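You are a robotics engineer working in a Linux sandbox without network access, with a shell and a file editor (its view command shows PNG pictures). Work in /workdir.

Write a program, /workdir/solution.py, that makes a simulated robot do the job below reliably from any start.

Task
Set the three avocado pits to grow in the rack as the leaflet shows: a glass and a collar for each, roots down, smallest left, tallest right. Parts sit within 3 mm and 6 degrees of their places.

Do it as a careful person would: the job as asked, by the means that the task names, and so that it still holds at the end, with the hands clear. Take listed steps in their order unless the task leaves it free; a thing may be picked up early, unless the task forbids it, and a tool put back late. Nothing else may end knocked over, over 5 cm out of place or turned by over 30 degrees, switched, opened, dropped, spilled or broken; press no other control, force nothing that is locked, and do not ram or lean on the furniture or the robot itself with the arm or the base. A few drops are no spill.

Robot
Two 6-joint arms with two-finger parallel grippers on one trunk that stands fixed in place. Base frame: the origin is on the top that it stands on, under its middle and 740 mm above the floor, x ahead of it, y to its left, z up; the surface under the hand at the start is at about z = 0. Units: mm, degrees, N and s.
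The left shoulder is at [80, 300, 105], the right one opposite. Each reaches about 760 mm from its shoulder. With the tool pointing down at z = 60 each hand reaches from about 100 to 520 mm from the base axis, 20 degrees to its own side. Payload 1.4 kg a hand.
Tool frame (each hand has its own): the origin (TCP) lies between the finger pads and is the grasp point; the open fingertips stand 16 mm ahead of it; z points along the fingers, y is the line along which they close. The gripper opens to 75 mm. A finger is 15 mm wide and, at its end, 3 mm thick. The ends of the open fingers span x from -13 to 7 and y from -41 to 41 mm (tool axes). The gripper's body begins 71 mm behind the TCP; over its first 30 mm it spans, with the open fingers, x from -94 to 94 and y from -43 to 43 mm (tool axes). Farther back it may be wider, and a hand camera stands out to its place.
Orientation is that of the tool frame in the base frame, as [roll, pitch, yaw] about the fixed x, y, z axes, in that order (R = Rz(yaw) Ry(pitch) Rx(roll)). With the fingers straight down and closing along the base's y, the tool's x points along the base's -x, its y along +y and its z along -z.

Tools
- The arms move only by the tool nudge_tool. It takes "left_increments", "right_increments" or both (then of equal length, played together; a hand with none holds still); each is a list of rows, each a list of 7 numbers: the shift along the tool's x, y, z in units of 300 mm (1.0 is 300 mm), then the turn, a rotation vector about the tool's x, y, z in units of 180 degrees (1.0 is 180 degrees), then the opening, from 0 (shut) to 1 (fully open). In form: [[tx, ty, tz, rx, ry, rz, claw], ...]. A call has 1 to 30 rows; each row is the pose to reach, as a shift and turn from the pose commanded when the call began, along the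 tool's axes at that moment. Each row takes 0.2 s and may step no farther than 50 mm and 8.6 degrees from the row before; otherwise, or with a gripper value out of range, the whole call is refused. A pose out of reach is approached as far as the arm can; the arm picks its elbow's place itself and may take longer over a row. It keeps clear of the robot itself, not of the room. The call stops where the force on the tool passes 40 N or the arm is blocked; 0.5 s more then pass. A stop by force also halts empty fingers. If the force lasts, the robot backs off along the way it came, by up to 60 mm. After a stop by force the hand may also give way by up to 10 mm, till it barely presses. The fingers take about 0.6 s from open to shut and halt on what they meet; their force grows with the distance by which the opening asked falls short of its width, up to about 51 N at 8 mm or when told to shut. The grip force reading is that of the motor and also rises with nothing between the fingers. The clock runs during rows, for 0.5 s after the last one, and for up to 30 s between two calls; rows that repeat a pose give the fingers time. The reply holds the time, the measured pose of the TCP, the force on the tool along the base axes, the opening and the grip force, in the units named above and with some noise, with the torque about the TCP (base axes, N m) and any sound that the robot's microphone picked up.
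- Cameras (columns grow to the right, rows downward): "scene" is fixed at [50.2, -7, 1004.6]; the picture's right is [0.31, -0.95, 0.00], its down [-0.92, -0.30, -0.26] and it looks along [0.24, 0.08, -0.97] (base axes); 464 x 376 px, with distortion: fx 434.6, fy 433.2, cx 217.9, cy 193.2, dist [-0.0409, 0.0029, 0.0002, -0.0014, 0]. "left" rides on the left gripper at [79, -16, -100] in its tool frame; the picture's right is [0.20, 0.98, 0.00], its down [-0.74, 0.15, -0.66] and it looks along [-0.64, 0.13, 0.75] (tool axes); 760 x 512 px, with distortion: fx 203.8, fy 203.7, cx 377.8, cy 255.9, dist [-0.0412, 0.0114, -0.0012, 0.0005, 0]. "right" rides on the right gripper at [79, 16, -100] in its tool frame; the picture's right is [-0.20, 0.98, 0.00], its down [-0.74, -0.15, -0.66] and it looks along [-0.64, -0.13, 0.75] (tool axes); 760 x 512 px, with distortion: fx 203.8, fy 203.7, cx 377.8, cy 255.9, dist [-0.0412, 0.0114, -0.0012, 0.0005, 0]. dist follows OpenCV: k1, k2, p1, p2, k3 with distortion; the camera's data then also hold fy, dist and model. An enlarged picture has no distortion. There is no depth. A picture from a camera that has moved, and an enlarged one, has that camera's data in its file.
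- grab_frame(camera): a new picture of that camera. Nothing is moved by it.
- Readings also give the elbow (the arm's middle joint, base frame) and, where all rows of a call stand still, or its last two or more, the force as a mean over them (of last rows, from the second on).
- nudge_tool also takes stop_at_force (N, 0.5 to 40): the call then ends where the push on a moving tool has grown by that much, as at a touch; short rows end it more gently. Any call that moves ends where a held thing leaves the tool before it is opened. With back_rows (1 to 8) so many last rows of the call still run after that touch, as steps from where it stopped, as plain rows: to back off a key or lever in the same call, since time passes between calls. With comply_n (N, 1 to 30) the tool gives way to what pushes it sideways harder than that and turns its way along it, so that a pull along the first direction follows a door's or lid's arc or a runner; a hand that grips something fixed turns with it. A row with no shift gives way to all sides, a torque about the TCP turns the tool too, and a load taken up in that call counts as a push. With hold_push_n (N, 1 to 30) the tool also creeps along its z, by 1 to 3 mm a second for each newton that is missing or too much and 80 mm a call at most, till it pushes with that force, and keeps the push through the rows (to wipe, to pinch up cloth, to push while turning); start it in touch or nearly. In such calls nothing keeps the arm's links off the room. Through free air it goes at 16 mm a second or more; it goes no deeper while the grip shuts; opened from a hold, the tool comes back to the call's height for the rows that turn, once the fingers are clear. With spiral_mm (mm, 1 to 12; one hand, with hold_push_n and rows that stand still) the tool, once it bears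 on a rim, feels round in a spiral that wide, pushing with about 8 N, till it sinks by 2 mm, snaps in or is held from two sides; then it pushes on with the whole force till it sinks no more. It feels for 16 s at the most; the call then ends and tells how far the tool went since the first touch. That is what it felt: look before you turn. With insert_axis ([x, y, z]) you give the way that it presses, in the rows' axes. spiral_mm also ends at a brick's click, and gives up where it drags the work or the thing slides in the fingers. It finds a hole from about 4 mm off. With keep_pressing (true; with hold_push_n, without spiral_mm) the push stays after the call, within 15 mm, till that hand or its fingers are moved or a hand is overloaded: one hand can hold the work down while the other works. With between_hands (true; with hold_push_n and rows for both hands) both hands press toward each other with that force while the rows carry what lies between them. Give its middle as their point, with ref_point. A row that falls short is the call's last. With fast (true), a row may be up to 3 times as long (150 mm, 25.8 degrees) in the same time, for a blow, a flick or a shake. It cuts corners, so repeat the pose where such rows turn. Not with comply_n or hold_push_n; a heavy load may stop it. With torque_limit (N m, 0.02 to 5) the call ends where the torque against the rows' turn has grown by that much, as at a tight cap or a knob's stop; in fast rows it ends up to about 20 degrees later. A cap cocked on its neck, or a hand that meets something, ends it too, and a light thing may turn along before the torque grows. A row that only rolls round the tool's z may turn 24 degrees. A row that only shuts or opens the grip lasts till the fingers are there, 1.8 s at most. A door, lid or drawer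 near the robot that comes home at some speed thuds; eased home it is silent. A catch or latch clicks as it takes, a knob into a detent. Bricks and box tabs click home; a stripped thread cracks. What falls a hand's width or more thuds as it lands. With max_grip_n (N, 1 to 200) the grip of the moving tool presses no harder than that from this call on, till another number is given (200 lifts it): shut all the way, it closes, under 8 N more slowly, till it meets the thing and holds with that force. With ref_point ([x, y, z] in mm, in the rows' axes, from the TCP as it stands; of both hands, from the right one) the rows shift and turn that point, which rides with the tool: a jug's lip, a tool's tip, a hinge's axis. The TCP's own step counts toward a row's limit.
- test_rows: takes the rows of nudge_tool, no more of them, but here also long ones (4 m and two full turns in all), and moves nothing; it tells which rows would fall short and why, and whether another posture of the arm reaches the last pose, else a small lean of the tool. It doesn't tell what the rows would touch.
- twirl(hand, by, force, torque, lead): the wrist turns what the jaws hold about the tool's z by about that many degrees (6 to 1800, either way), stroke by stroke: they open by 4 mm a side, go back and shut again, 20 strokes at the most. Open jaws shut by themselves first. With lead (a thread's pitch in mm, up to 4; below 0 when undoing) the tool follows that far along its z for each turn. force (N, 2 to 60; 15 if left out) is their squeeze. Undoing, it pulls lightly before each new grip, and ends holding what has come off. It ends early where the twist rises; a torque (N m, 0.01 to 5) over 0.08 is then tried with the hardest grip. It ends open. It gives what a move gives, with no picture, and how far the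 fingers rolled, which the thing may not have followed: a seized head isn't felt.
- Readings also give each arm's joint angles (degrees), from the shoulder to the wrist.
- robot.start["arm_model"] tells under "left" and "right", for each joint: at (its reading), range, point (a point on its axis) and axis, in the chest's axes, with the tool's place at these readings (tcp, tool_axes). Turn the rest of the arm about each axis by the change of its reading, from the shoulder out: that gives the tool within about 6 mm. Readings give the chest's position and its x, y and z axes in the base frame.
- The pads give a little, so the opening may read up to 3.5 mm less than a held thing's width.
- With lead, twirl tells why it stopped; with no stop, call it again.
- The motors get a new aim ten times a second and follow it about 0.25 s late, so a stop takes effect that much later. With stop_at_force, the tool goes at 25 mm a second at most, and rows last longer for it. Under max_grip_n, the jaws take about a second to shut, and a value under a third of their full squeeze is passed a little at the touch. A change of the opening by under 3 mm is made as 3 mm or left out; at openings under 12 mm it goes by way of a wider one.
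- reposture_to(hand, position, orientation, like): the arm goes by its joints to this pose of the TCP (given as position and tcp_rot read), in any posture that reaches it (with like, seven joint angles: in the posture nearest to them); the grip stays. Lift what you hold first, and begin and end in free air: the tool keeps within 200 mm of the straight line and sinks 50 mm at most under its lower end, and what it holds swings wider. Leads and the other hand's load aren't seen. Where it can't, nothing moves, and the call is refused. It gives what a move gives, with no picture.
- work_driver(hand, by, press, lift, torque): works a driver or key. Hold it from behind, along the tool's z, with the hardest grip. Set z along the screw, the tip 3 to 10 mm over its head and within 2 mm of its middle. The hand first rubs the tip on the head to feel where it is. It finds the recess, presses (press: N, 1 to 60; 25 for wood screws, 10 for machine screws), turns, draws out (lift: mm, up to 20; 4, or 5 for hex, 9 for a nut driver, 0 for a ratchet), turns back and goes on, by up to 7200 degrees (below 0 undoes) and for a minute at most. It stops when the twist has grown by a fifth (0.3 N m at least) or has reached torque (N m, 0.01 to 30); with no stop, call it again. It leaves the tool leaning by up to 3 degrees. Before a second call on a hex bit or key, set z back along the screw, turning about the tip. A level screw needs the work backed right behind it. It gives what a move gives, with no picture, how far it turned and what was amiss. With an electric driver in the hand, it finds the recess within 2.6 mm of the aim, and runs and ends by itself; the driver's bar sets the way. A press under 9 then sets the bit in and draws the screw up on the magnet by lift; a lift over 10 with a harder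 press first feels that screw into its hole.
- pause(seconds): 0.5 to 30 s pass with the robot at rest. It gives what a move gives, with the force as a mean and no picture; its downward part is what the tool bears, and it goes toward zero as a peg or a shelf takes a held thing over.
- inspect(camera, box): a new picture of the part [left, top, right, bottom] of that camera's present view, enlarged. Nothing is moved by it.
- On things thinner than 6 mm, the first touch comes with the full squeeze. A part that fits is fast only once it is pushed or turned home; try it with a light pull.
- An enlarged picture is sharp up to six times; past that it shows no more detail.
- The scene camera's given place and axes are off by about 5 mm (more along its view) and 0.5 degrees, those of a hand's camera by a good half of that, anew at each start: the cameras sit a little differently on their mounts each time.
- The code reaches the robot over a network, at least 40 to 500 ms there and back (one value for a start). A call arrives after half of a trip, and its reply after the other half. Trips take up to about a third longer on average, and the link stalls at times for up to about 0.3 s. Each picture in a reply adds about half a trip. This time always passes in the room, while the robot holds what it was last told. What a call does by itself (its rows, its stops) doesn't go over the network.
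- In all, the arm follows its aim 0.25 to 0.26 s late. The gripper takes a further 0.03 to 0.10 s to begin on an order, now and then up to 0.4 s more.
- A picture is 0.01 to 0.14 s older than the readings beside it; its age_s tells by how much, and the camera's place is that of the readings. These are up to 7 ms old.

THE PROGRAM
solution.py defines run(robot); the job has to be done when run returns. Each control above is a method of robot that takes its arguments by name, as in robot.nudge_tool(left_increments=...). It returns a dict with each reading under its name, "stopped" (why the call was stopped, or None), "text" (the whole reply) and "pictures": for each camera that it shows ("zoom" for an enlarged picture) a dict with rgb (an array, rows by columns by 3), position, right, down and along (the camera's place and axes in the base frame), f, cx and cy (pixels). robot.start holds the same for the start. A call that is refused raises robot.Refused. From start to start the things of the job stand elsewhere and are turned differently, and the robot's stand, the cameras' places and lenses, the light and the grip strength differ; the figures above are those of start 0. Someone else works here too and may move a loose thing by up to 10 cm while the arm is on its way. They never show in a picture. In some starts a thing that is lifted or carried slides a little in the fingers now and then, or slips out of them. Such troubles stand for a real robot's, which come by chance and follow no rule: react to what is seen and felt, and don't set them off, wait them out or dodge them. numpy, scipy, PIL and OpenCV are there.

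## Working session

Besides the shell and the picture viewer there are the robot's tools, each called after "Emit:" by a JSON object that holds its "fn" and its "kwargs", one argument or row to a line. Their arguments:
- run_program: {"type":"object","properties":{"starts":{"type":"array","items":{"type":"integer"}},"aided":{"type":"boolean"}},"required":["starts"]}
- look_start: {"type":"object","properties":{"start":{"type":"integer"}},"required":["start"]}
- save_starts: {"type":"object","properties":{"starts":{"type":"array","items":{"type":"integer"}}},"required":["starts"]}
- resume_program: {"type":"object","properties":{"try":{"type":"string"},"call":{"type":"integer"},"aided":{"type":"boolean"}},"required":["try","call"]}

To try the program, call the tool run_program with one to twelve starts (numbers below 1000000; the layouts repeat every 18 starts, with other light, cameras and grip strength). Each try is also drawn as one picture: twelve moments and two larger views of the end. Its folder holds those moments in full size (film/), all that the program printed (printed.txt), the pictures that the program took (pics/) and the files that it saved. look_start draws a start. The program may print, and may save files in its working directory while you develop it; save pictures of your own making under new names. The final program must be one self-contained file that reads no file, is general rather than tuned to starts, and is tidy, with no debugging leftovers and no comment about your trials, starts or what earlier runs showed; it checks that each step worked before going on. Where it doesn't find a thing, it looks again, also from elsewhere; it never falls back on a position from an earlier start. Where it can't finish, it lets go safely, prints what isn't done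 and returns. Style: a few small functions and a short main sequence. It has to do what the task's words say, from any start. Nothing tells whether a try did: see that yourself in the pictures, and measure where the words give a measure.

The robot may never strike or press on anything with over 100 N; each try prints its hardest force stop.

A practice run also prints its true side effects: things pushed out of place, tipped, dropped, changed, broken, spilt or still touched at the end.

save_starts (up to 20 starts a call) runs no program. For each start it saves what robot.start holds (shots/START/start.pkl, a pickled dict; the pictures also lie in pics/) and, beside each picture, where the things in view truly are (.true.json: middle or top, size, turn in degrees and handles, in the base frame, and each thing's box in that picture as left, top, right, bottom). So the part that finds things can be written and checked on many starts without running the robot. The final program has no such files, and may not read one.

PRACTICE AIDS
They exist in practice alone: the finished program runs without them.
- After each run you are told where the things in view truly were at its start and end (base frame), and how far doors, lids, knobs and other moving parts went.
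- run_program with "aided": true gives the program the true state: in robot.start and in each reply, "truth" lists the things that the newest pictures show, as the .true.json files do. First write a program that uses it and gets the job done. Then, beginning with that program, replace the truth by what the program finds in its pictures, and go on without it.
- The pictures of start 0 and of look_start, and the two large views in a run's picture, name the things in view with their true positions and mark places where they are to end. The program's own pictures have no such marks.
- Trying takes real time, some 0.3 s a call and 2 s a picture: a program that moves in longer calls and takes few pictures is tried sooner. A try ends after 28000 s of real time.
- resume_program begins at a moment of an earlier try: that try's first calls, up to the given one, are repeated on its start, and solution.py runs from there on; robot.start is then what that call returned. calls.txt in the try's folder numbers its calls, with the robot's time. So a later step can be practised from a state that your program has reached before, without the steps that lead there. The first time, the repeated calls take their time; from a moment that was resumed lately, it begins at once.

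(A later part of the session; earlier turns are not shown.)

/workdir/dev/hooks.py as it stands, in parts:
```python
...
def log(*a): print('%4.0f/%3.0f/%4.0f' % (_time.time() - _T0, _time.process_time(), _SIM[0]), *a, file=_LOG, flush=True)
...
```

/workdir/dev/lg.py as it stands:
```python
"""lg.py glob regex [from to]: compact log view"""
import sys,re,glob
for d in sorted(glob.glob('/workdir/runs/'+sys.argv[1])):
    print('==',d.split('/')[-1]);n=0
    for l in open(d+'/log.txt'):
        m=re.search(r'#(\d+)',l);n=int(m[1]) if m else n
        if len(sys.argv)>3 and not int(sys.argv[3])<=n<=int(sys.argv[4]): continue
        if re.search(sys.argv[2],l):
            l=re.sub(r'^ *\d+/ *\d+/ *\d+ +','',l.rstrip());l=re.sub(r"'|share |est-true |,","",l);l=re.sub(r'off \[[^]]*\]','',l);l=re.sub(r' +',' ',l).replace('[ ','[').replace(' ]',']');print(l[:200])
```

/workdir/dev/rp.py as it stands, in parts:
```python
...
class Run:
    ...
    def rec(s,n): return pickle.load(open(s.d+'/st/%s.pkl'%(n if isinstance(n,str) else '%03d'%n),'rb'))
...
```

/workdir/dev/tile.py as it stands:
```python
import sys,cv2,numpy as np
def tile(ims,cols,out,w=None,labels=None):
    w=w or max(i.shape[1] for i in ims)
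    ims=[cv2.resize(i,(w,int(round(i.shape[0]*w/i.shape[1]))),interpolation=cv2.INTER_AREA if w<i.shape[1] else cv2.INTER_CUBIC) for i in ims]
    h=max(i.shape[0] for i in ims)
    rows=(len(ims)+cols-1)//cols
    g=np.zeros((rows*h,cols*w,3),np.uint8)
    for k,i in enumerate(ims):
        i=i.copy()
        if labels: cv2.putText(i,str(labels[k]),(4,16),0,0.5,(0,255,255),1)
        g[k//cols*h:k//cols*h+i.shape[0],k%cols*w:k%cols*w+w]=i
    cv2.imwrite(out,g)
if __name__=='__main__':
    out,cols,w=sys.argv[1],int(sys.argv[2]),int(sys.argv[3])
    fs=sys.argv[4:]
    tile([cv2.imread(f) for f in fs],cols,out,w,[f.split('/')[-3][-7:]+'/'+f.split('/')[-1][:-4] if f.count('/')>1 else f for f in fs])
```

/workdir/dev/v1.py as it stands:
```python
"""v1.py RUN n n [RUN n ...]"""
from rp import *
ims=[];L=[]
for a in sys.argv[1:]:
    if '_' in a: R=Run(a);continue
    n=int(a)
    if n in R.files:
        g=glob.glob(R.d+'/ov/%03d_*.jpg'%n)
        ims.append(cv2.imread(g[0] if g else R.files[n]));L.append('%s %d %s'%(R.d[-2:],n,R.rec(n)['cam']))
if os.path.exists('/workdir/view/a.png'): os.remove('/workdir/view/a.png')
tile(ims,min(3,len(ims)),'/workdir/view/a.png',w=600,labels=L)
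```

Emit:
{"fn": "run_program", "kwargs": {
  "starts": [39,40,41,42,43,44,45,46,47,48],
  "aided": true
}}

```text
start 39: the program ran to its end; ended at 676 s after 586 calls; force stops 0; side effects: none; picture: runs/028_start39/film.png
truly, at the start (base frame, mm): sprouting rack middle [281.0, -113.0, 41.0], turned -149.0 degrees; tall glass middle [313.0, 103.0, 45.0], turned 25.0 degrees; pit collar middle [123.0, 45.0, 12.0], turned -176.0 degrees; tall glass middle [445.0, 63.0, 45.0], turned -103.0 degrees; pit collar middle [131.0, 157.0, 12.0], turned -80.0 degrees; tall glass middle [381.0, 34.0, 45.0], turned 8.0 degrees; pit collar middle [456.0, 161.0, 12.0], turned -150.0 degrees; split avocado pit middle [360.0, -332.0, 17.0], turned -2.0 degrees; budding avocado pit middle [255.0, -323.0, 17.0], turned 49.0 degrees; leafy avocado pit middle [455.0, -327.0, 17.0], turned 50.0 degrees; red cup middle [342.0, 274.0, 23.0], turned -90.0 degrees; cup lid middle [432.0, 270.0, 11.0], turned -90.0 degrees; purple cup middle [432.0, 363.0, 23.0], turned -90.0 degrees; white cup middle [342.0, 363.0, 23.0], turned -90.0 degrees; yellow cup middle [432.0, 452.0, 23.0], turned -90.0 degrees; cup lid middle [252.0, 266.0, 11.0], turned -90.0 degrees
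truly, at the end (base frame, mm): sprouting rack middle [281.0, -113.0, 41.0], turned -149.0 degrees; tall glass middle [349.0, -72.0, 65.0], turned 30.0 degrees; pit collar middle [282.0, -112.0, 113.0], turned 126.0 degrees; tall glass middle [214.0, -153.0, 65.0], turned -71.0 degrees; pit collar middle [215.0, -154.0, 113.0], turned -141.0 degrees; tall glass middle [282.0, -112.0, 65.0], turned 17.0 degrees; pit collar middle [349.0, -72.0, 113.0], turned 150.0 degrees; split avocado pit middle [349.0, -72.0, 120.0], turned 71.0 degrees; budding avocado pit middle [282.0, -112.0, 123.0], turned 35.0 degrees; leafy avocado pit middle [215.0, -153.0, 141.0], turned -89.0 degrees
Setback: the leafy pit doesn't sit in its place.
All parts are in place.

start 40: the program ran to its end; ended at 807 s after 702 calls; force stops 0; side effects: none; picture: runs/028_start40/film.png
truly, at the start (base frame, mm): sprouting rack middle [306.0, -38.0, 41.0], turned -3.0 degrees; tall glass middle [350.0, 98.0, 45.0], turned -37.0 degrees; pit collar middle [244.0, 81.0, 12.0], turned -127.0 degrees; tall glass middle [455.0, 86.0, 45.0], turned -85.0 degrees; pit collar middle [144.0, 157.0, 12.0], turned 160.0 degrees; tall glass middle [438.0, 241.0, 45.0], turned -17.0 degrees; pit collar middle [236.0, 210.0, 12.0], turned 50.0 degrees; split avocado pit middle [472.0, -175.0, 17.0], turned 37.0 degrees; budding avocado pit middle [252.0, -279.0, 17.0], turned 29.0 degrees; leafy avocado pit middle [419.0, -338.0, 17.0], turned 63.0 degrees; red cup middle [342.0, 324.0, 23.0], turned -90.0 degrees; cup lid middle [432.0, 320.0, 11.0], turned -90.0 degrees; purple cup middle [432.0, 413.0, 23.0], turned -90.0 degrees; white cup middle [342.0, 413.0, 23.0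], turned -90.0 degrees; cup lid middle [252.0, 316.0, 11.0], turned -90.0 degrees; cup lid middle [252.0, 409.0, 11.0], turned -90.0 degrees
truly, at the end (base frame, mm): sprouting rack middle [306.0, -38.0, 41.0], turned -3.0 degrees; tall glass middle [375.0, -55.0, 102.0], turned 51.0 degrees; tall glass middle [227.0, -34.0, 65.0], turned -77.0 degrees; pit collar middle [236.0, 210.0, 12.0], turned 50.0 degrees; split avocado pit middle [472.0, -175.0, 17.0], turned 37.0 degrees; budding avocado pit middle [252.0, -279.0, 17.0], turned 29.0 degrees; leafy avocado pit middle [419.0, -338.0, 17.0], turned 63.0 degrees; red cup middle [342.0, 324.0, 23.0], turned -90.0 degrees
Setback: the left arm fell short: stopped in row 5 (left hand): the held thing left the tool; the commanded pose is now the measured one.
Setback: the left arm fell short: stopped in row 8 (left hand): the held thing left the tool; the commanded pose is now the measured one.
Setback: the glass isn't to be seen.
Setback: the glass isn't to be seen.
Setback: the glass isn't to be seen.
Setback: the glass isn't to be seen.
Setback: the glass isn't to be seen.
Setback: the glass isn't to be seen.
Not in place: glass, glass, collar, collar, collar, split pit, budding pit, leafy pit

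start 41: the program ran to its end; ended at 840 s after 628 calls; force stops 0; side effects: none; picture: runs/028_start41/film.png
truly, at the start (base frame, mm): sprouting rack middle [307.0, -237.0, 41.0], turned -168.0 degrees; tall glass middle [314.0, -51.0, 45.0], turned -118.0 degrees; pit collar middle [221.0, -5.0, 12.0], turned -83.0 degrees; tall glass middle [404.0, 48.0, 45.0], turned -123.0 degrees; pit collar middle [209.0, 138.0, 12.0], turned 8.0 degrees; tall glass middle [491.0, 144.0, 45.0], turned 121.0 degrees; pit collar middle [315.0, 128.0, 12.0], turned 166.0 degrees; split avocado pit middle [297.0, -369.0, 17.0], turned 9.0 degrees; budding avocado pit middle [208.0, -387.0, 17.0], turned 0.0 degrees; leafy avocado pit middle [430.0, -456.0, 17.0], turned 29.0 degrees; purple cup middle [432.0, 313.0, 23.0], turned -90.0 degrees; white cup middle [342.0, 313.0, 23.0], turned -90.0 degrees; red cup middle [342.0, 224.0, 23.0], turned -90.0 degrees; cup lid middle [432.0, 220.0, 11.0], turned -90.0 degrees; yellow cup middle [432.0, 402.0, 23.0], turned -90.0 degrees; green cup middle [342.0, 402.0, 23.0], turned -90.0 degrees
truly, at the end (base frame, mm): sprouting rack middle [307.0, -237.0, 41.0], turned -168.0 degrees; tall glass middle [383.0, -222.0, 65.0], turned -166.0 degrees; pit collar middle [384.0, -221.0, 113.0], turned -174.0 degrees; tall glass middle [306.0, -238.0, 65.0], turned -173.0 degrees; pit collar middle [230.0, -253.0, 113.0], turned -93.0 degrees; tall glass middle [230.0, -253.0, 65.0], turned 55.0 degrees; pit collar middle [306.0, -238.0, 113.0], turned 119.0 degrees; split avocado pit middle [384.0, -221.0, 120.0], turned 42.0 degrees; budding avocado pit middle [306.0, -238.0, 123.0], turned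 105.0 degrees; leafy avocado pit middle [231.0, -253.0, 141.0], turned -108.0 degrees; white cup middle [342.0, 313.0, 23.0], turned -90.0 degrees
Setback: the right arm fell short: stopped in row 6 (right hand): the held thing left the tool; the commanded pose is now the measured one.
Setback: the leafy pit doesn't sit in its place.
All parts are in place.

start 42: the program ran to its end; ended at 488 s after 442 calls; force stops 0; side effects: none; picture: runs/028_start42/film.png
truly, at the start (base frame, mm): sprouting rack middle [370.0, -61.0, 41.0], turned 174.0 degrees; tall glass middle [333.0, 102.0, 45.0], turned 161.0 degrees; pit collar middle [224.0, 155.0, 12.0], turned -42.0 degrees; tall glass middle [457.0, 151.0, 45.0], turned -132.0 degrees; pit collar middle [323.0, 181.0, 12.0], turned -100.0 degrees; tall glass middle [496.0, 293.0, 45.0], turned 92.0 degrees; pit collar middle [420.0, 246.0, 12.0], turned -37.0 degrees; split avocado pit middle [275.0, -231.0, 17.0], turned 16.0 degrees; budding avocado pit middle [184.0, -212.0, 17.0], turned 22.0 degrees; leafy avocado pit middle [452.0, -225.0, 17.0], turned 53.0 degrees; red cup middle [342.0, 424.0, 23.0], turned -90.0 degrees; cup lid middle [432.0, 420.0, 11.0], turned -90.0 degrees; cup lid middle [252.0, 416.0, 11.0], turned -90.0 degrees; purple cup middle [432.0, 513.0, 23.0], turned -90.0 degrees; white cup middle [342.0, 513.0, 23.0], turned -90.0 degrees; cup lid middle [252.0, 509.0, 11.0], turned -90.0 degrees
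truly, at the end (base frame, mm): sprouting rack middle [370.0, -61.0, 41.0], turned 174.0 degrees; tall glass middle [447.0, -68.0, 65.0], turned 146.0 degrees; pit collar middle [292.0, -53.0, 113.0], turned -22.0 degrees; pit collar middle [369.0, -61.0, 113.0], turned -154.0 degrees; pit collar middle [448.0, -68.0, 113.0], turned -128.0 degrees; split avocado pit middle [448.0, -68.0, 120.0], turned 48.0 degrees; budding avocado pit middle [369.0, -61.0, 123.0], turned 65.0 degrees; leafy avocado pit middle [292.0, -53.0, 141.0], turned 59.0 degrees
All parts are in place.

start 43: the program ran to its end; ended at 739 s after 660 calls; force stops 0; side effects: none; picture: runs/028_start43/film.png
truly, at the start (base frame, mm): sprouting rack middle [312.0, -279.0, 41.0], turned -107.0 degrees; tall glass middle [417.0, -67.0, 45.0], turned -79.0 degrees; pit collar middle [165.0, -136.0, 12.0], turned -85.0 degrees; tall glass middle [534.0, -53.0, 45.0], turned -26.0 degrees; pit collar middle [189.0, 20.0, 12.0], turned 118.0 degrees; tall glass middle [421.0, 15.0, 45.0], turned -72.0 degrees; pit collar middle [265.0, -82.0, 12.0], turned -86.0 degrees; split avocado pit middle [336.0, -503.0, 17.0], turned 5.0 degrees; leafy avocado pit middle [396.0, -522.0, 17.0], turned 47.0 degrees; yellow cup middle [432.0, 302.0, 23.0], turned -90.0 degrees; green cup middle [342.0, 302.0, 23.0], turned -90.0 degrees; purple cup middle [432.0, 213.0, 23.0], turned -90.0 degrees; white cup middle [342.0, 213.0, 23.0], turned -90.0 degrees; cup lid middle [462.0, 410.0, 11.0], turned -90.0 degrees; cup lid middle [252.0, 302.0, 11.0], turned -90.0 degrees; pit nursery leaflet middle [593.0, -349.0, 133.0], turned -97.0 degrees
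truly, at the end (base frame, mm): sprouting rack middle [312.0, -279.0, 41.0], turned -107.0 degrees; tall glass middle [290.0, -354.0, 65.0], turned -87.0 degrees; pit collar middle [290.0, -354.0, 113.0], turned 23.0 degrees; leafy avocado pit middle [290.0, -354.0, 141.0], turned -18.0 degrees
Setback: the leafy pit isn't where it was.
All parts are in place.

start 44: the program ran to its end; ended at 557 s after 435 calls; force stops 0; side effects: none; picture: runs/028_start44/film.png
truly, at the start (base frame, mm): sprouting rack middle [262.0, 7.0, 41.0], turned -177.0 degrees; tall glass middle [447.0, 207.0, 45.0], turned 89.0 degrees; pit collar middle [250.0, 130.0, 12.0], turned -41.0 degrees; tall glass middle [351.0, 167.0, 45.0], turned 83.0 degrees; pit collar middle [232.0, 311.0, 12.0], turned -43.0 degrees; tall glass middle [448.0, 289.0, 45.0], turned 46.0 degrees; pit collar middle [329.0, 270.0, 12.0], turned 108.0 degrees; split avocado pit middle [299.0, -233.0, 17.0], turned 40.0 degrees; budding avocado pit middle [205.0, -235.0, 17.0], turned -13.0 degrees; leafy avocado pit middle [419.0, -255.0, 17.0], turned 28.0 degrees; cup lid middle [432.0, 420.0, 11.0], turned -90.0 degrees; red cup middle [342.0, 424.0, 23.0], turned -90.0 degrees; cup lid middle [252.0, 416.0, 11.0], turned -90.0 degrees; purple cup middle [432.0, 513.0, 23.0], turned -90.0 degrees; white cup middle [342.0, 513.0, 23.0], turned -90.0 degrees; cup lid middle [252.0, 509.0, 11.0], turned -90.0 degrees
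truly, at the end (base frame, mm): sprouting rack middle [262.0, 7.0, 41.0], turned -177.0 degrees; tall glass middle [262.0, 6.0, 65.0], turned 72.0 degrees; pit collar middle [262.0, 6.0, 113.0], turned 2.0 degrees; tall glass middle [340.0, 9.0, 65.0], turned 77.0 degrees; pit collar middle [184.0, 3.0, 113.0], turned -41.0 degrees; tall glass middle [184.0, 3.0, 65.0], turned -63.0 degrees; pit collar middle [341.0, 10.0, 113.0], turned 92.0 degrees; split avocado pit middle [341.0, 10.0, 120.0], turned 72.0 degrees; budding avocado pit middle [262.0, 6.0, 123.0], turned 119.0 degrees; leafy avocado pit middle [184.0, 3.0, 141.0], turned 82.0 degrees
All parts are in place.

start 45: the program ran to its end; ended at 606 s after 578 calls; force stops 0; side effects: none; picture: runs/028_start45/film.png
truly, at the start (base frame, mm): sprouting rack middle [326.0, 14.0, 41.0], turned -80.0 degrees; tall glass middle [397.0, 231.0, 45.0], turned -87.0 degrees; pit collar middle [116.0, 136.0, 12.0], turned 66.0 degrees; tall glass middle [481.0, 94.0, 45.0], turned 119.0 degrees; pit collar middle [228.0, 297.0, 12.0], turned -95.0 degrees; tall glass middle [476.0, 245.0, 45.0], turned 86.0 degrees; pit collar middle [314.0, 246.0, 12.0], turned -57.0 degrees; split avocado pit middle [354.0, -187.0, 17.0], turned 12.0 degrees; budding avocado pit middle [267.0, -197.0, 17.0], turned 2.0 degrees; leafy avocado pit middle [470.0, -242.0, 17.0], turned 64.0 degrees; cup lid middle [432.0, 420.0, 11.0], turned -90.0 degrees; red cup middle [342.0, 424.0, 23.0], turned -90.0 degrees; cup lid middle [252.0, 416.0, 11.0], turned -90.0 degrees; purple cup middle [432.0, 513.0, 23.0], turned -90.0 degrees; white cup middle [342.0, 513.0, 23.0], turned -90.0 degrees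; cup lid middle [252.0, 509.0, 11.0], turned -90.0 degrees
truly, at the end (base frame, mm): sprouting rack middle [326.0, 14.0, 41.0], turned -80.0 degrees; tall glass middle [314.0, 91.0, 65.0], turned -142.0 degrees; pit collar middle [326.0, 14.0, 113.0], turned -5.0 degrees; tall glass middle [339.0, -62.0, 65.0], turned 96.0 degrees; pit collar middle [339.0, -62.0, 113.0], turned -102.0 degrees; tall glass middle [326.0, 14.0, 65.0], turned 38.0 degrees; pit collar middle [314.0, 91.0, 113.0], turned -55.0 degrees; split avocado pit middle [314.0, 91.0, 120.0], turned 70.0 degrees; budding avocado pit middle [327.0, 15.0, 123.0], turned 45.0 degrees; leafy avocado pit middle [339.0, -62.0, 141.0], turned 60.0 degrees
Setback: the left arm fell short: stopped in row 6 (left hand): the held thing left the tool; the commanded pose is now the measured one.
All parts are in place.

start 46: the program ran to its end; ended at 546 s after 457 calls; force stops 0; side effects: none; picture: runs/028_start46/film.png
truly, at the start (base frame, mm): sprouting rack middle [289.0, 98.0, 41.0], turned -169.0 degrees; tall glass middle [390.0, 235.0, 45.0], turned -58.0 degrees; pit collar middle [232.0, 244.0, 12.0], turned -132.0 degrees; tall glass middle [473.0, 149.0, 45.0], turned -152.0 degrees; pit collar middle [208.0, 331.0, 12.0], turned 93.0 degrees; tall glass middle [472.0, 215.0, 45.0], turned 90.0 degrees; pit collar middle [317.0, 263.0, 12.0], turned -91.0 degrees; split avocado pit middle [214.0, -225.0, 17.0], turned 8.0 degrees; budding avocado pit middle [131.0, -87.0, 17.0], turned -5.0 degrees; leafy avocado pit middle [423.0, -112.0, 17.0], turned 56.0 degrees; red cup middle [342.0, 424.0, 23.0], turned -90.0 degrees; cup lid middle [432.0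, 420.0, 11.0], turned -90.0 degrees; cup lid middle [252.0, 416.0, 11.0], turned -90.0 degrees; purple cup middle [432.0, 513.0, 23.0], turned -90.0 degrees; white cup middle [342.0, 513.0, 23.0], turned -90.0 degrees; cup lid middle [252.0, 509.0, 11.0], turned -90.0 degrees
truly, at the end (base frame, mm): sprouting rack middle [289.0, 98.0, 41.0], turned -169.0 degrees; tall glass middle [365.0, 114.0, 65.0], turned -73.0 degrees; pit collar middle [289.0, 99.0, 113.0], turned -92.0 degrees; tall glass middle [213.0, 82.0, 65.0], turned 163.0 degrees; pit collar middle [213.0, 83.0, 113.0], turned -5.0 degrees; tall glass middle [289.0, 99.0, 65.0], turned 98.0 degrees; pit collar middle [366.0, 114.0, 113.0], turned -159.0 degrees; split avocado pit middle [366.0, 114.0, 120.0], turned 81.0 degrees; budding avocado pit middle [289.0, 99.0, 123.0], turned 91.0 degrees; leafy avocado pit middle [213.0, 83.0, 141.0], turned 92.0 degrees
All parts are in place.

start 47: the program ran to its end; ended at 583 s after 457 calls; force stops 0; side effects: none; picture: runs/028_start47/film.png
truly, at the start (base frame, mm): sprouting rack middle [257.0, 57.0, 41.0], turned -159.0 degrees; tall glass middle [303.0, 250.0, 45.0], turned -152.0 degrees; pit collar middle [153.0, 226.0, 12.0], turned 162.0 degrees; tall glass middle [400.0, 194.0, 45.0], turned -89.0 degrees; pit collar middle [219.0, 324.0, 12.0], turned 175.0 degrees; tall glass middle [493.0, 296.0, 45.0], turned 125.0 degrees; pit collar middle [386.0, 308.0, 12.0], turned -15.0 degrees; split avocado pit middle [261.0, -241.0, 17.0], turned 14.0 degrees; budding avocado pit middle [148.0, -199.0, 17.0], turned 43.0 degrees; leafy avocado pit middle [449.0, -109.0, 17.0], turned 39.0 degrees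; red cup middle [342.0, 424.0, 23.0], turned -90.0 degrees; cup lid middle [432.0, 420.0, 11.0], turned -90.0 degrees; cup lid middle [252.0, 416.0, 11.0], turned -90.0 degrees; purple cup middle [432.0, 513.0, 23.0], turned -90.0 degrees; white cup middle [342.0, 513.0, 23.0], turned -90.0 degrees; cup lid middle [252.0, 509.0, 11.0], turned -90.0 degrees
truly, at the end (base frame, mm): sprouting rack middle [257.0, 57.0, 41.0], turned -159.0 degrees; tall glass middle [257.0, 58.0, 65.0], turned -172.0 degrees; pit collar middle [185.0, 29.0, 113.0], turned -6.0 degrees; tall glass middle [185.0, 29.0, 65.0], turned -135.0 degrees; pit collar middle [257.0, 58.0, 113.0], turned 76.0 degrees; tall glass middle [330.0, 85.0, 65.0], turned 75.0 degrees; pit collar middle [330.0, 85.0, 113.0], turned -73.0 degrees; split avocado pit middle [330.0, 85.0, 120.0], turned 92.0 degrees; budding avocado pit middle [257.0, 58.0, 123.0], turned 102.0 degrees; leafy avocado pit middle [185.0, 29.0, 141.0], turned 101.0 degrees
All parts are in place.

start 48: the program ran to its end; ended at 465 s after 425 calls; force stops 0; side effects: none; picture: runs/028_start48/film.png
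truly, at the start (base frame, mm): sprouting rack middle [328.0, 22.0, 41.0], turned 163.0 degrees; tall glass middle [366.0, 198.0, 45.0], turned 25.0 degrees; pit collar middle [127.0, 140.0, 12.0], turned -133.0 degrees; tall glass middle [437.0, 231.0, 45.0], turned 46.0 degrees; pit collar middle [221.0, 184.0, 12.0], turned -17.0 degrees; tall glass middle [493.0, 338.0, 45.0], turned -104.0 degrees; pit collar middle [314.0, 331.0, 12.0], turned -112.0 degrees; split avocado pit middle [342.0, -154.0, 17.0], turned 49.0 degrees; budding avocado pit middle [172.0, -146.0, 17.0], turned 22.0 degrees; leafy avocado pit middle [423.0, -241.0, 17.0], turned 51.0 degrees; red cup middle [342.0, 424.0, 23.0], turned -90.0 degrees; cup lid middle [432.0, 420.0, 11.0], turned -90.0 degrees; cup lid middle [252.0, 416.0, 11.0], turned -90.0 degrees; purple cup middle [432.0, 513.0, 23.0], turned -90.0 degrees; white cup middle [342.0, 513.0, 23.0], turned -90.0 degrees; cup lid middle [252.0, 509.0, 11.0], turned -90.0 degrees
truly, at the end (base frame, mm): sprouting rack middle [328.0, 22.0, 41.0], turned 163.0 degrees; pit collar middle [253.0, 44.0, 113.0], turned -150.0 degrees; leafy avocado pit middle [253.0, 44.0, 141.0], turned 84.0 degrees
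All parts are in place.
```

```bash
cd /workdir/dev; python3 lg.py '028*' 'CRASH|SETBACK|CHECK.*pit|CHECK.*False|MEET' | sed 's/the commanded pose.*//' | cut -c1-130; python3 lg.py 028_start40 '^ *[0-9/ ]+ +#[0-9]+ [lr] [a-z_]+ [0-9]+ at|PICK|IDENT|stopped|heard' 85 165 | cut -c1-130
```

```text
== 028_start39
CHECK #384 split pit True [-0.7 0.1 0.1] [-5.9 -3.3 0.2] tilt 2.9/1
CHECK #456 budding pit True [-1. -0.5 0.1] [-5.9 -1.8 0.2] tilt 1.3/2
CHECK #532 leafy pit False [-0.4 1.7 -0.] [-6. -1.9 0.1] tilt 8.0/8
SETBACK #532 the leafy pit doesnt sit in its place
CHECK #580 leafy pit True [0. 1.6 0.1] [-6.7 -2.5 -0.7] tilt 2.0/3
== 028_start40
SETBACK #122 the left arm fell short: stopped in row 5 (left hand): the held thing left the tool; 
SETBACK #122 the glass isnt in the fingers
SETBACK #166 the left arm fell short: stopped in row 8 (left hand): the held thing left the tool; 
SETBACK #166 the glass isnt in the fingers
SETBACK #254 the glass isnt to be seen
SETBACK #347 the glass isnt to be seen
SETBACK #438 the glass isnt to be seen
SETBACK #525 the glass isnt to be seen
SETBACK #612 the glass isnt to be seen
SETBACK #697 the glass isnt to be seen
== 028_start41
SETBACK #133 the right arm fell short: stopped in row 6 (right hand): the held thing left the tool; 
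SETBACK #133 the glass isnt in the fingers
CHECK #448 split pit True [-0.9 0.3 0.4] [6.3 -4. 0.2] tilt 0.2/0
CHECK #517 budding pit True [0.7 0.8 -0.] [5.6 -2.4 -0.3] tilt 2.1/2
CHECK #582 leafy pit False [-0.3 0.1 0.4] [5.4 -3.8 0.3] tilt 5.7/6
SETBACK #582 the leafy pit doesnt sit in its place
CHECK #623 leafy pit True [-0.2 0.2 0.2] [5.2 -3.7 -0.7] tilt 0.4/0
== 028_start42
CHECK #352 split pit True [-0. 0.2 0.7] [4.1 -1.2 0.5] tilt 0.4/2
CHECK #394 budding pit True [1.1 0.6 0.4] [4.3 -1.7 0.3] tilt 0.7/1
CHECK #436 leafy pit True [0.2 -0.1 0.4] [4.3 -2.2 -0.4] tilt 0.7/1
== 028_start43
CHECK #405 split pit True [0.2 0.6 0.3] [-4.8 -17. -0.1] tilt 0.7/1
CHECK #496 budding pit True [-0.7 -0.1 0.3] [-6.3 -17.9 0.1] tilt 0.3/1
CHECK #580 leafy pit True [0.1 -0.9 0.3] [-6.5 -17.4 -0.4] tilt 1.1/1
SETBACK #586 the leafy pit isnt where it was
CHECK #651 leafy pit True [0.5 0.4 0.3] [-6.6 -17.1 -0.4] tilt 1.5/2
== 028_start44
CHECK #312 split pit True [-1.5 0.8 0.1] [2. -0. 0.1] tilt 1.7/2
CHECK #380 budding pit True [-0.6 1. 0.] [2.7 -1.3 0.1] tilt 1.1/1
CHECK #429 leafy pit True [0.2 0.1 0.1] [1.8 -2.7 -0.4] tilt 1.0/1
== 028_start45
SETBACK #265 the left arm fell short: stopped in row 6 (left hand): the held thing left the tool; 
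SETBACK #265 the collar isnt in the fingers
MEET #351 left [33.1 -6.5 109.7 -18.7 59.9 30.] lean 40
CHECK #445 split pit True [-0.3 1.1 0.2] [-4.6 1.9 -0.] tilt 1.2/1
CHECK #524 budding pit True [-0.3 0.4 0.3] [-4.6 1.3 0.3] tilt 1.7/2
CHECK #572 leafy pit True [-0.7 0.5 0.3] [-3.5 1.8 -0.3] tilt 0.6/1
== 028_start46
CHECK #343 split pit True [-0.6 -0.1 0.4] [-3.7 -0.6 0.5] tilt 0.5/1
CHECK #410 budding pit True [-0.1 -0.7 0.3] [-4.3 -0.7 0.4] tilt 0.1/1
CHECK #451 leafy pit True [-0.4 0.3 0.2] [-4.4 -1. -0.5] tilt 0.3/1
== 028_start47
CHECK #341 split pit True [-0.1 1. 0.1] [3.5 3. 0.5] tilt 1.5/1
CHECK #386 budding pit True [0.1 -0.8 0.1] [3. 2.9 0.4] tilt 1.3/2
CHECK #451 leafy pit True [-0.5 -0.3 -0.1] [3.2 2.7 -0.5] tilt 0.9/1
== 028_start48
CHECK #312 split pit True [-0.9 0.3 0.1] [-0. 10.7 -0.2] tilt 1.6/1
CHECK #364 budding pit True [-0.6 -0.2 0.2] [-0.4 9.8 0.] tilt 0.5/1
CHECK #415 leafy pit True [-0.4 0.3 0.2] [-1. 8.8 -0.7] tilt 1.9/3
== 028_start40
#85 l glide 2 at [232.3 -42.4 169.3] err [0.2 -0.1 -0.2] F [1. -1.7 0.] gap 38.9
#86 l put_in 16 at [231.5 -42.3 109.2] err [-0.6 0. 2.8] F [0.9 1.1 0.2] gap 38.9 {stop_at_force: 18}
#87 l let_go 5 at [231.9 -43.5 109.] err [0.4 -1.1 -0.1] F [-0.6 0.7 0.1] gap 53.8
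#88 l glide 6 at [233.6 -8.4 164.6] err [1. -1. -1.] F [-0.6 -0.3 -1.3] gap 53.8
PICK #106 left glass lean 40 [458.4 79.9 -0.]
#107 r travel 16 at [312.9 -305.4 486.2] err [-0.9 1.7 -1.5] F [0.2 0.5 0.4] gap 75.0
#108 l travel 10 at [430.6 111.5 133.3] err [-0.9 -1.4 -1.2] F [-0.2 -0.9 0.9] gap 53.8
#117 l glide 3 at [443.1 98. 113.2] err [-0.3 0.2 1.6] F [0.5 0.4 0.9] gap 53.8
#119 l glide 4 at [455.9 83.8 89.] err [0.6 0.6 -0.5] F [-1.6 -0.6 -1.1] gap 53.8
#120 l glide 2 at [458.3 79.9 85.5] err [0.5 -0.4 0.5] F [-1.3 0.9 0.6] gap 53.8
#121 l take_hold 5 at [459.3 79.7 85.] err [1. -0.2 -0.4] F [-0.4 0.1 0.4] gap 38.6 {max_grip_n: 30}
#122 {stopped: stopped in row 5 (left hand): the held thing left the tool; the commanded pose is now the measured one stopped in r
#122 l glide 5 at [458.9 79.4 144.3] err [-0.4 -0.3 -0.7] F [-1.5 0.6 -2.1] gap 20.2
SETBACK #122 the left arm fell short: stopped in row 5 (left hand): the held thing left the tool; the commanded pose is now the me
#123 l empty_hand 5 at [458.7 79.5 143.9] err [-0.2 0.1 -0.4] F [0.2 -0.4 -0.1] gap 74.5
#124 l travel 16 at [318.6 293.4 468.1] err [1. -1. 0.1] F [0.4 -0.4 -1.3] gap 74.5
#125 l travel 21 at [391.7 97.7 244.7] err [0.2 -0.1 0.5] F [1.3 0.4 0.7] gap 74.5
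#126 r travel 17 at [469.7 -84.5 250.6] err [0.5 -1.4 0.8] F [-2.5 -0.6 -1.2] gap 75.0
IDENT #134 [465.5 57.] 7 [385.] glass tilt 90
PICK #145 left glass lean 40 [352.5 91.9 -0.4]
#146 r travel 17 at [313.6 -307.7 483.5] err [-0.4 -1.2 -4.4] F [-0.7 0.9 -0.3] gap 75.0
#147 l travel 10 at [339.1 132.2 135.1] err [1.2 1. 0.9] F [1.1 -0.6 1.4] gap 53.6
#156 l glide 4 at [343.7 113.9 112.5] err [-1.1 0.5 1.1] F [0.3 0.2 0.6] gap 53.6
#158 l glide 4 at [350.5 95.2 87.9] err [-0.5 -0.4 -1.3] F [0.3 0.6 -0.5] gap 53.6
#159 l glide 2 at [351.6 95.3 89.] err [0.8 -0.3 0.1] F [-1.5 0.4 0.9] gap 53.6
#160 l glide 2 at [352.4 92.5 85.7] err [0.1 0.4 1.] F [0.4 0.5 1.3] gap 53.6
#161 l glide 2 at [352.3 91.3 85.1] err [-0.1 -0.9 0.2] F [0.5 -0.2 -0.1] gap 53.6
#162 l take_hold 5 at [352.9 92.5 84.6] err [0.7 1.1 -0.6] F [-0.4 0.1 0.6] gap 38.9 {max_grip_n: 30}
#163 l glide 5 at [351.1 92.2 142.6] err [-1.6 -0.2 -2.2] F [0.4 -0.3 -1.4] gap 38.9
```

```bash
cd /workdir/dev && python3 lg.py 028_start40 'stopped|travel|IDENT' 165 200 | cut -c1-130; python3 lg.py 028_start43 '.' 581 652 | grep -E 'leafy|IDENT|SETB' | cut -c1-130 | head -24; python3 lg.py 028_start39 'leafy|bed_in|let_go|glide' 500 520 | cut -c1-130; python3 v1.py 028_start40 171 172 173 174 028_start43 584 585 586 028_start39 511 512 513 514
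```

```text
== 028_start40
#166 {stopped: stopped in row 8 (left hand): the held thing left the tool; the commanded pose is now the measured one stopped in r
#166 l travel 8 at [310.6 -42.2 200.] err [1.9 1.5 2.9] F [-1. 0.5 -0.7] gap 9.7
SETBACK #166 the left arm fell short: stopped in row 8 (left hand): the held thing left the tool; the commanded pose is now the me
#168 l travel 17 at [316.9 295.2 469.7] err [0.1 0.4 0.8] F [0.2 -0.4 -1.5] gap 75.0
#169 l travel 17 at [302.2 83.8 256.] err [1.4 -1.3 -0.3] F [-0.1 -0.4 1.2] gap 75.0
#170 r travel 27 at [218.6 -71.8 294.8] err [-1.1 1.4 1.3] F [0.5 -0.1 -0.3] gap 75.0
IDENT #178 [406.9 -108.6] 9 [-110.] rejected glass
IDENT #179 [432.9 -406.8] 5 [-52.] rejected glass
IDENT #181 [416.1 -90.1] 5 [-347.] rejected glass
IDENT #183 [309. -43.9] 1 [-243.] rejected glass
IDENT #185 [387. -47.4] 1 [-170.] rejected glass
#186 r travel 4 at [248.1 -44.9 220.7] err [1. -1.8 0.3] F [-0.9 0.4 1.3] gap 75.0
IDENT #194 [404. -84.] 11 [-165.] rejected glass
IDENT #196 [429.1 -124.8] 6 [-109.] rejected glass
IDENT #198 [416.1 -90.1] 7 [-150.] rejected glass
IDENT #200 [309.1 -43.9] 1 [-233.] rejected glass
#583 s leafy pit8 [0.22 0.21 0.22] n 59 [-6.5 -17.5 -0.4] tilt 1.1/1
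#586 s leafy pit8 [0.19 0.17 0.19] n 58 [-6.5 -17.5 -0.4] tilt 1.1/1
SETBACK #586 the leafy pit isnt where it was
IDENT #596 [392. 414.] 32 [-39.] rejected leafy pit
IDENT #598 [524. -600.] 11 [-99.] rejected leafy pit
IDENT #600 [578. -594.] 23 [0.] rejected leafy pit
#602 r leafy pit8 [0.97] n 91 [-6.3 -15.6 0.3] tilt 2.8/7
#602 l leafy pit8 [0.98] n 99 [-7.2 -16.1 0.3] tilt 4.3/7
IDENT #602 [283.5 -370.8] 1 [111.] leafy pit tilt 4
PICK #603 right leafy pit lean 67 [281.5 -369.6 129.1]
#611 r leafy pit8 [1.00] n 71 [-7. -16.8 0.4] tilt 4.3/7
#613 r leafy pit8 [1.00] n 73 [-6.7 -17.2 0.2] tilt 4.3/7
#622 r leafy pit8 [1.00] n 110 [-7.6 -16.3 0.] tilt 6.3/4
#623 s leafy pit8 [0.00 0.00 0.00] n 37 [-7.6 -16.3 0.] tilt 6.3/4
#629 l leafy pit8 [0.95] n 104 [-6.6 -17.6 -0.1] tilt 2.4/2
#630 r leafy pit8 [0.93] n 107 [-6.7 -17.3 -0.] tilt 1.9/2
#631 s leafy pit8 [0.91] n 90 [-6.2 -17.1 0.] tilt 2.0/2
#635 l leafy pit8 [0.96] n 108 [-7.2 -15.7 -0.6] tilt 0.3/1
#636 r leafy pit8 [0.97] n 110 [-7.1 -16.3 -0.7] tilt 0.4/1
#637 s leafy pit8 [0.94] n 89 [-6.9 -16.3 -0.6] tilt 0.4/1
#641 l leafy pit8 [0.96] n 80 [-6.4 -16.6 0.3] tilt 0.2/0
#642 r leafy pit8 [0.98] n 65 [-6.4 -16.8 0.1] tilt 0.3/0
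#643 s leafy pit8 [0.87] n 57 [-6.4 -16.7 0.] tilt 0.3/0
#649 l leafy pit8 [0.98] n 86 [-6.5 -17.9 -0.5] tilt 1.7/2
== 028_start39
#500 l glide 2 at [223. 94.2 25.8] err [0.1 -0.8 0.4] F [0.6 0.2 -0.3] gap 50.4
#502 l glide 5 at [222.8 94.4 84.1] err [0. -0.1 -1.2] F [0.2 1. -0.6] gap 34.9
#503 l leafy pit8 [0.99] n 111 [-4.9 -2.3 0.8] tilt 87.8/90
#504 s leafy pit8 [0.00] n 0 [-4.9 -2.3 0.8] tilt 87.8/90
#507 l leafy pit8 [1.00] n 112 [-7.3 -1.5 -0.9] tilt 0.2/3
#508 s leafy pit8 [0.00] n 0 [-7.3 -1.5 -0.9] tilt 0.2/3
#509 l glide 3 at [207.7 -147.5 223.4] err [0.5 0.4 1.5] F [0.7 0. 0.] gap 34.9
#510 l glide 2 at [207.2 -147.9 221.3] err [-0.3 -0.1 -1.1] F [0.4 -0.9 -1.2] gap 34.9
#511 l leafy pit8 [1.00] n 109 [-7.2 -1.1 -0.3] tilt 0.3/2
#512 s leafy pit8 [0.00] n 0 [-7.2 -1.1 -0.3] tilt 0.3/2
#513 l glide 2 at [207.1 -148.5 218.9] err [-0.2 -0.5 2.] F [0. 0.6 -0.2] gap 34.9
#514 l glide 2 at [207.6 -148.7 217.5] err [0.3 -0.6 0.] F [0.6 0.8 -1.2] gap 34.9
#516 l leafy pit8 [1.00] n 65 [-6.1 -0.5 -0.1] tilt 0.2/3
#517 s leafy pit8 [0.00] n 0 [-6.1 -0.5 -0.1] tilt 0.2/3
#518 l glide 2 at [206.3 -148.7 142.6] err [-1.1 -0.5 -0.4] F [0.1 -0.2 0.6] gap 34.9
#519 l glide 2 at [207.2 -148.6 142.8] err [0.1 -0.2 -0.1] F [-0.1 0. -0.2] gap 34.9
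#520 l glide 4 at [208.3 -149.4 139.2] err [0.9 -1.1 2.7] F [-0.6 1.9 1.4] gap 34.9
```

View /workdir/view/a.png

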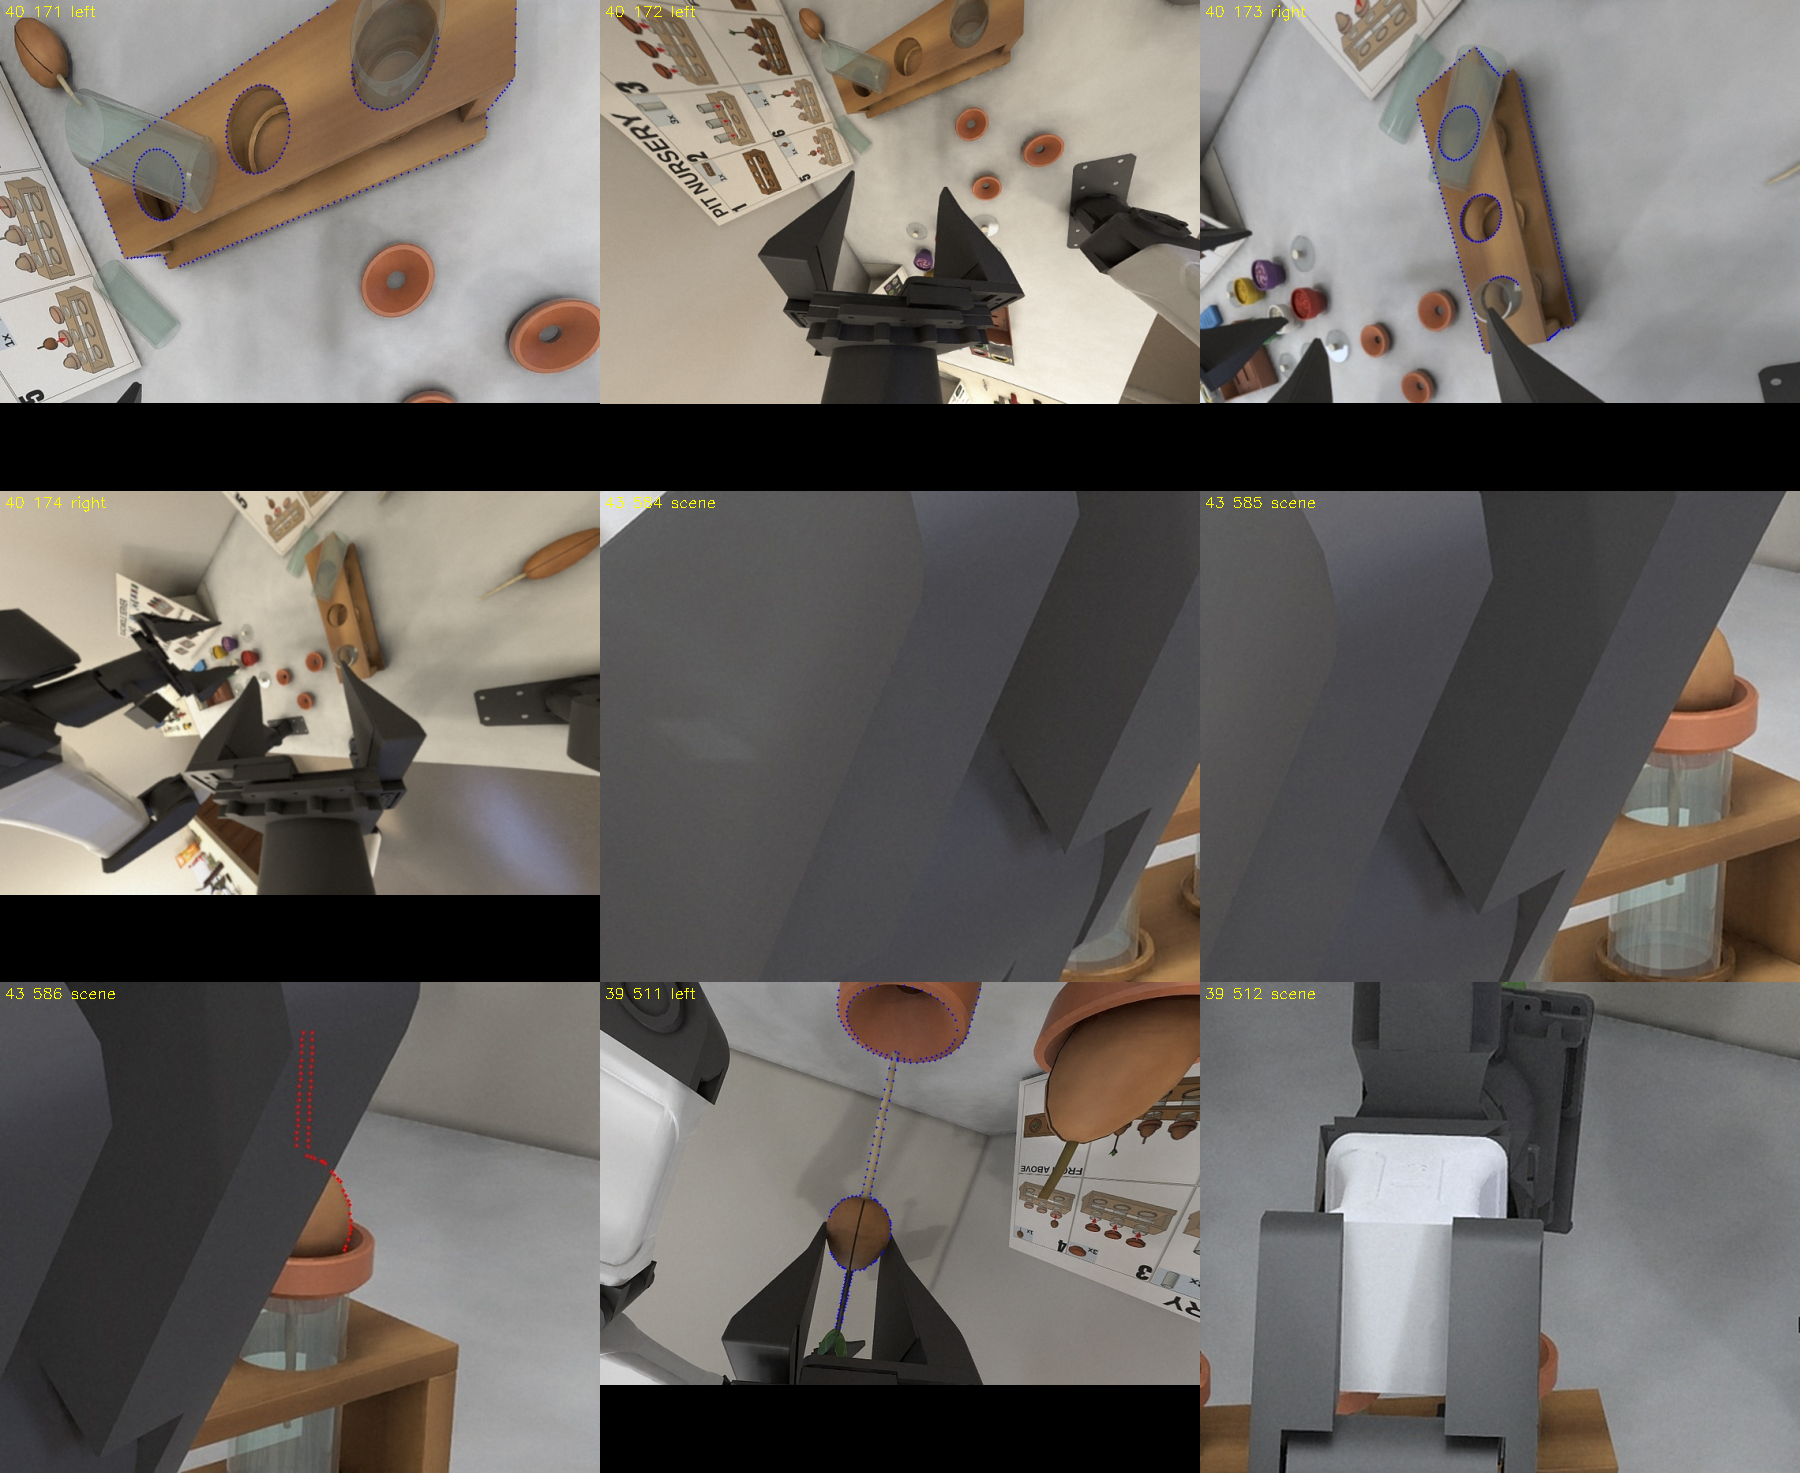

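```bash
cd /workdir/dev && cat > d7.py <<'E'
from rp import *
import re
for d in sys.argv[1:]:
    R=Run(d);T={}
    for l in open(R.d+'/log.txt'):
        m=re.match(r' *\d+/ *\d+/ *(\d+).*?#(\d+)',l)
        if m: T[int(m[2])]=int(m[1])
    seq={}
    for n in R.ns:
        if n<280: continue
        for t in R.rec(n)['truth'] or []:
            if 'avoc' in t['name'] and t['centre'][2] in (120,123,140,141): 
                s=seq.setdefault(t['name'][:5],[]);tm=T[max(k for k in T if k<=n)]
                if len(s)>1 and s[-1][2]==s[-2][2]==t['tilt']: s.pop()
                s.append((n,tm,t['tilt']))
    print(d,' | '.join(k+' '+' '.join('%ds:%d'%v[1:] for v in s) for k,s in seq.items()))
E
python3 d7.py 028_start43 028_start48 028_start39 028_start41; grep -E '#(58[0-9]|59[0-9]|60[0-2]) [lr] (travel|glide)' ../runs/028_start43/log.txt | cut -c1-140; grep -E 'heard' ../runs/028_start43/log.txt
```

```text
028_start43 split 424s:1 737s:1 | buddi 525s:1 737s:1 | leafy 566s:93 566s:93 627s:1 637s:1 648s:7 683s:7 727s:2 737s:2
028_start48 split 349s:1 464s:1 | buddi 403s:1 464s:1 | leafy 455s:3 464s:3
028_start39 split 407s:1 593s:1 602s:2 674s:2 | buddi 502s:2 674s:2 | leafy 602s:8 628s:8 663s:3 674s:3
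028_start41 split 541s:0 837s:0 | buddi 654s:2 837s:2 | leafy 700s:91 700s:91 765s:6 797s:6 830s:0 837s:0
 849/118/ 634   #581 l travel 21 at [325.4 285.4 474.1] err [ 4.8 -2.9 -3.3] F [ 0.  -0.2 -0.2] gap 75.0 
 851/118/ 637   #582 r travel 13 at [ 302.6 -313.3  484.1] err [1.3 3.  0. ] F [ 0.4 -0.3 -1.5] gap 50.3 
 857/120/ 644   #587 l travel 21 at [ 369.8 -158.1  247.3] err [-1.   1.  -1.4] F [-2.1  1.9 -1.5] gap 75.0 
 860/120/ 648   #588 r travel 15 at [ 256.2 -368.6  214.2] err [ 0.4 -2.3 -0.5] F [ 0.4 -1.2  1.2] gap 50.3 
```

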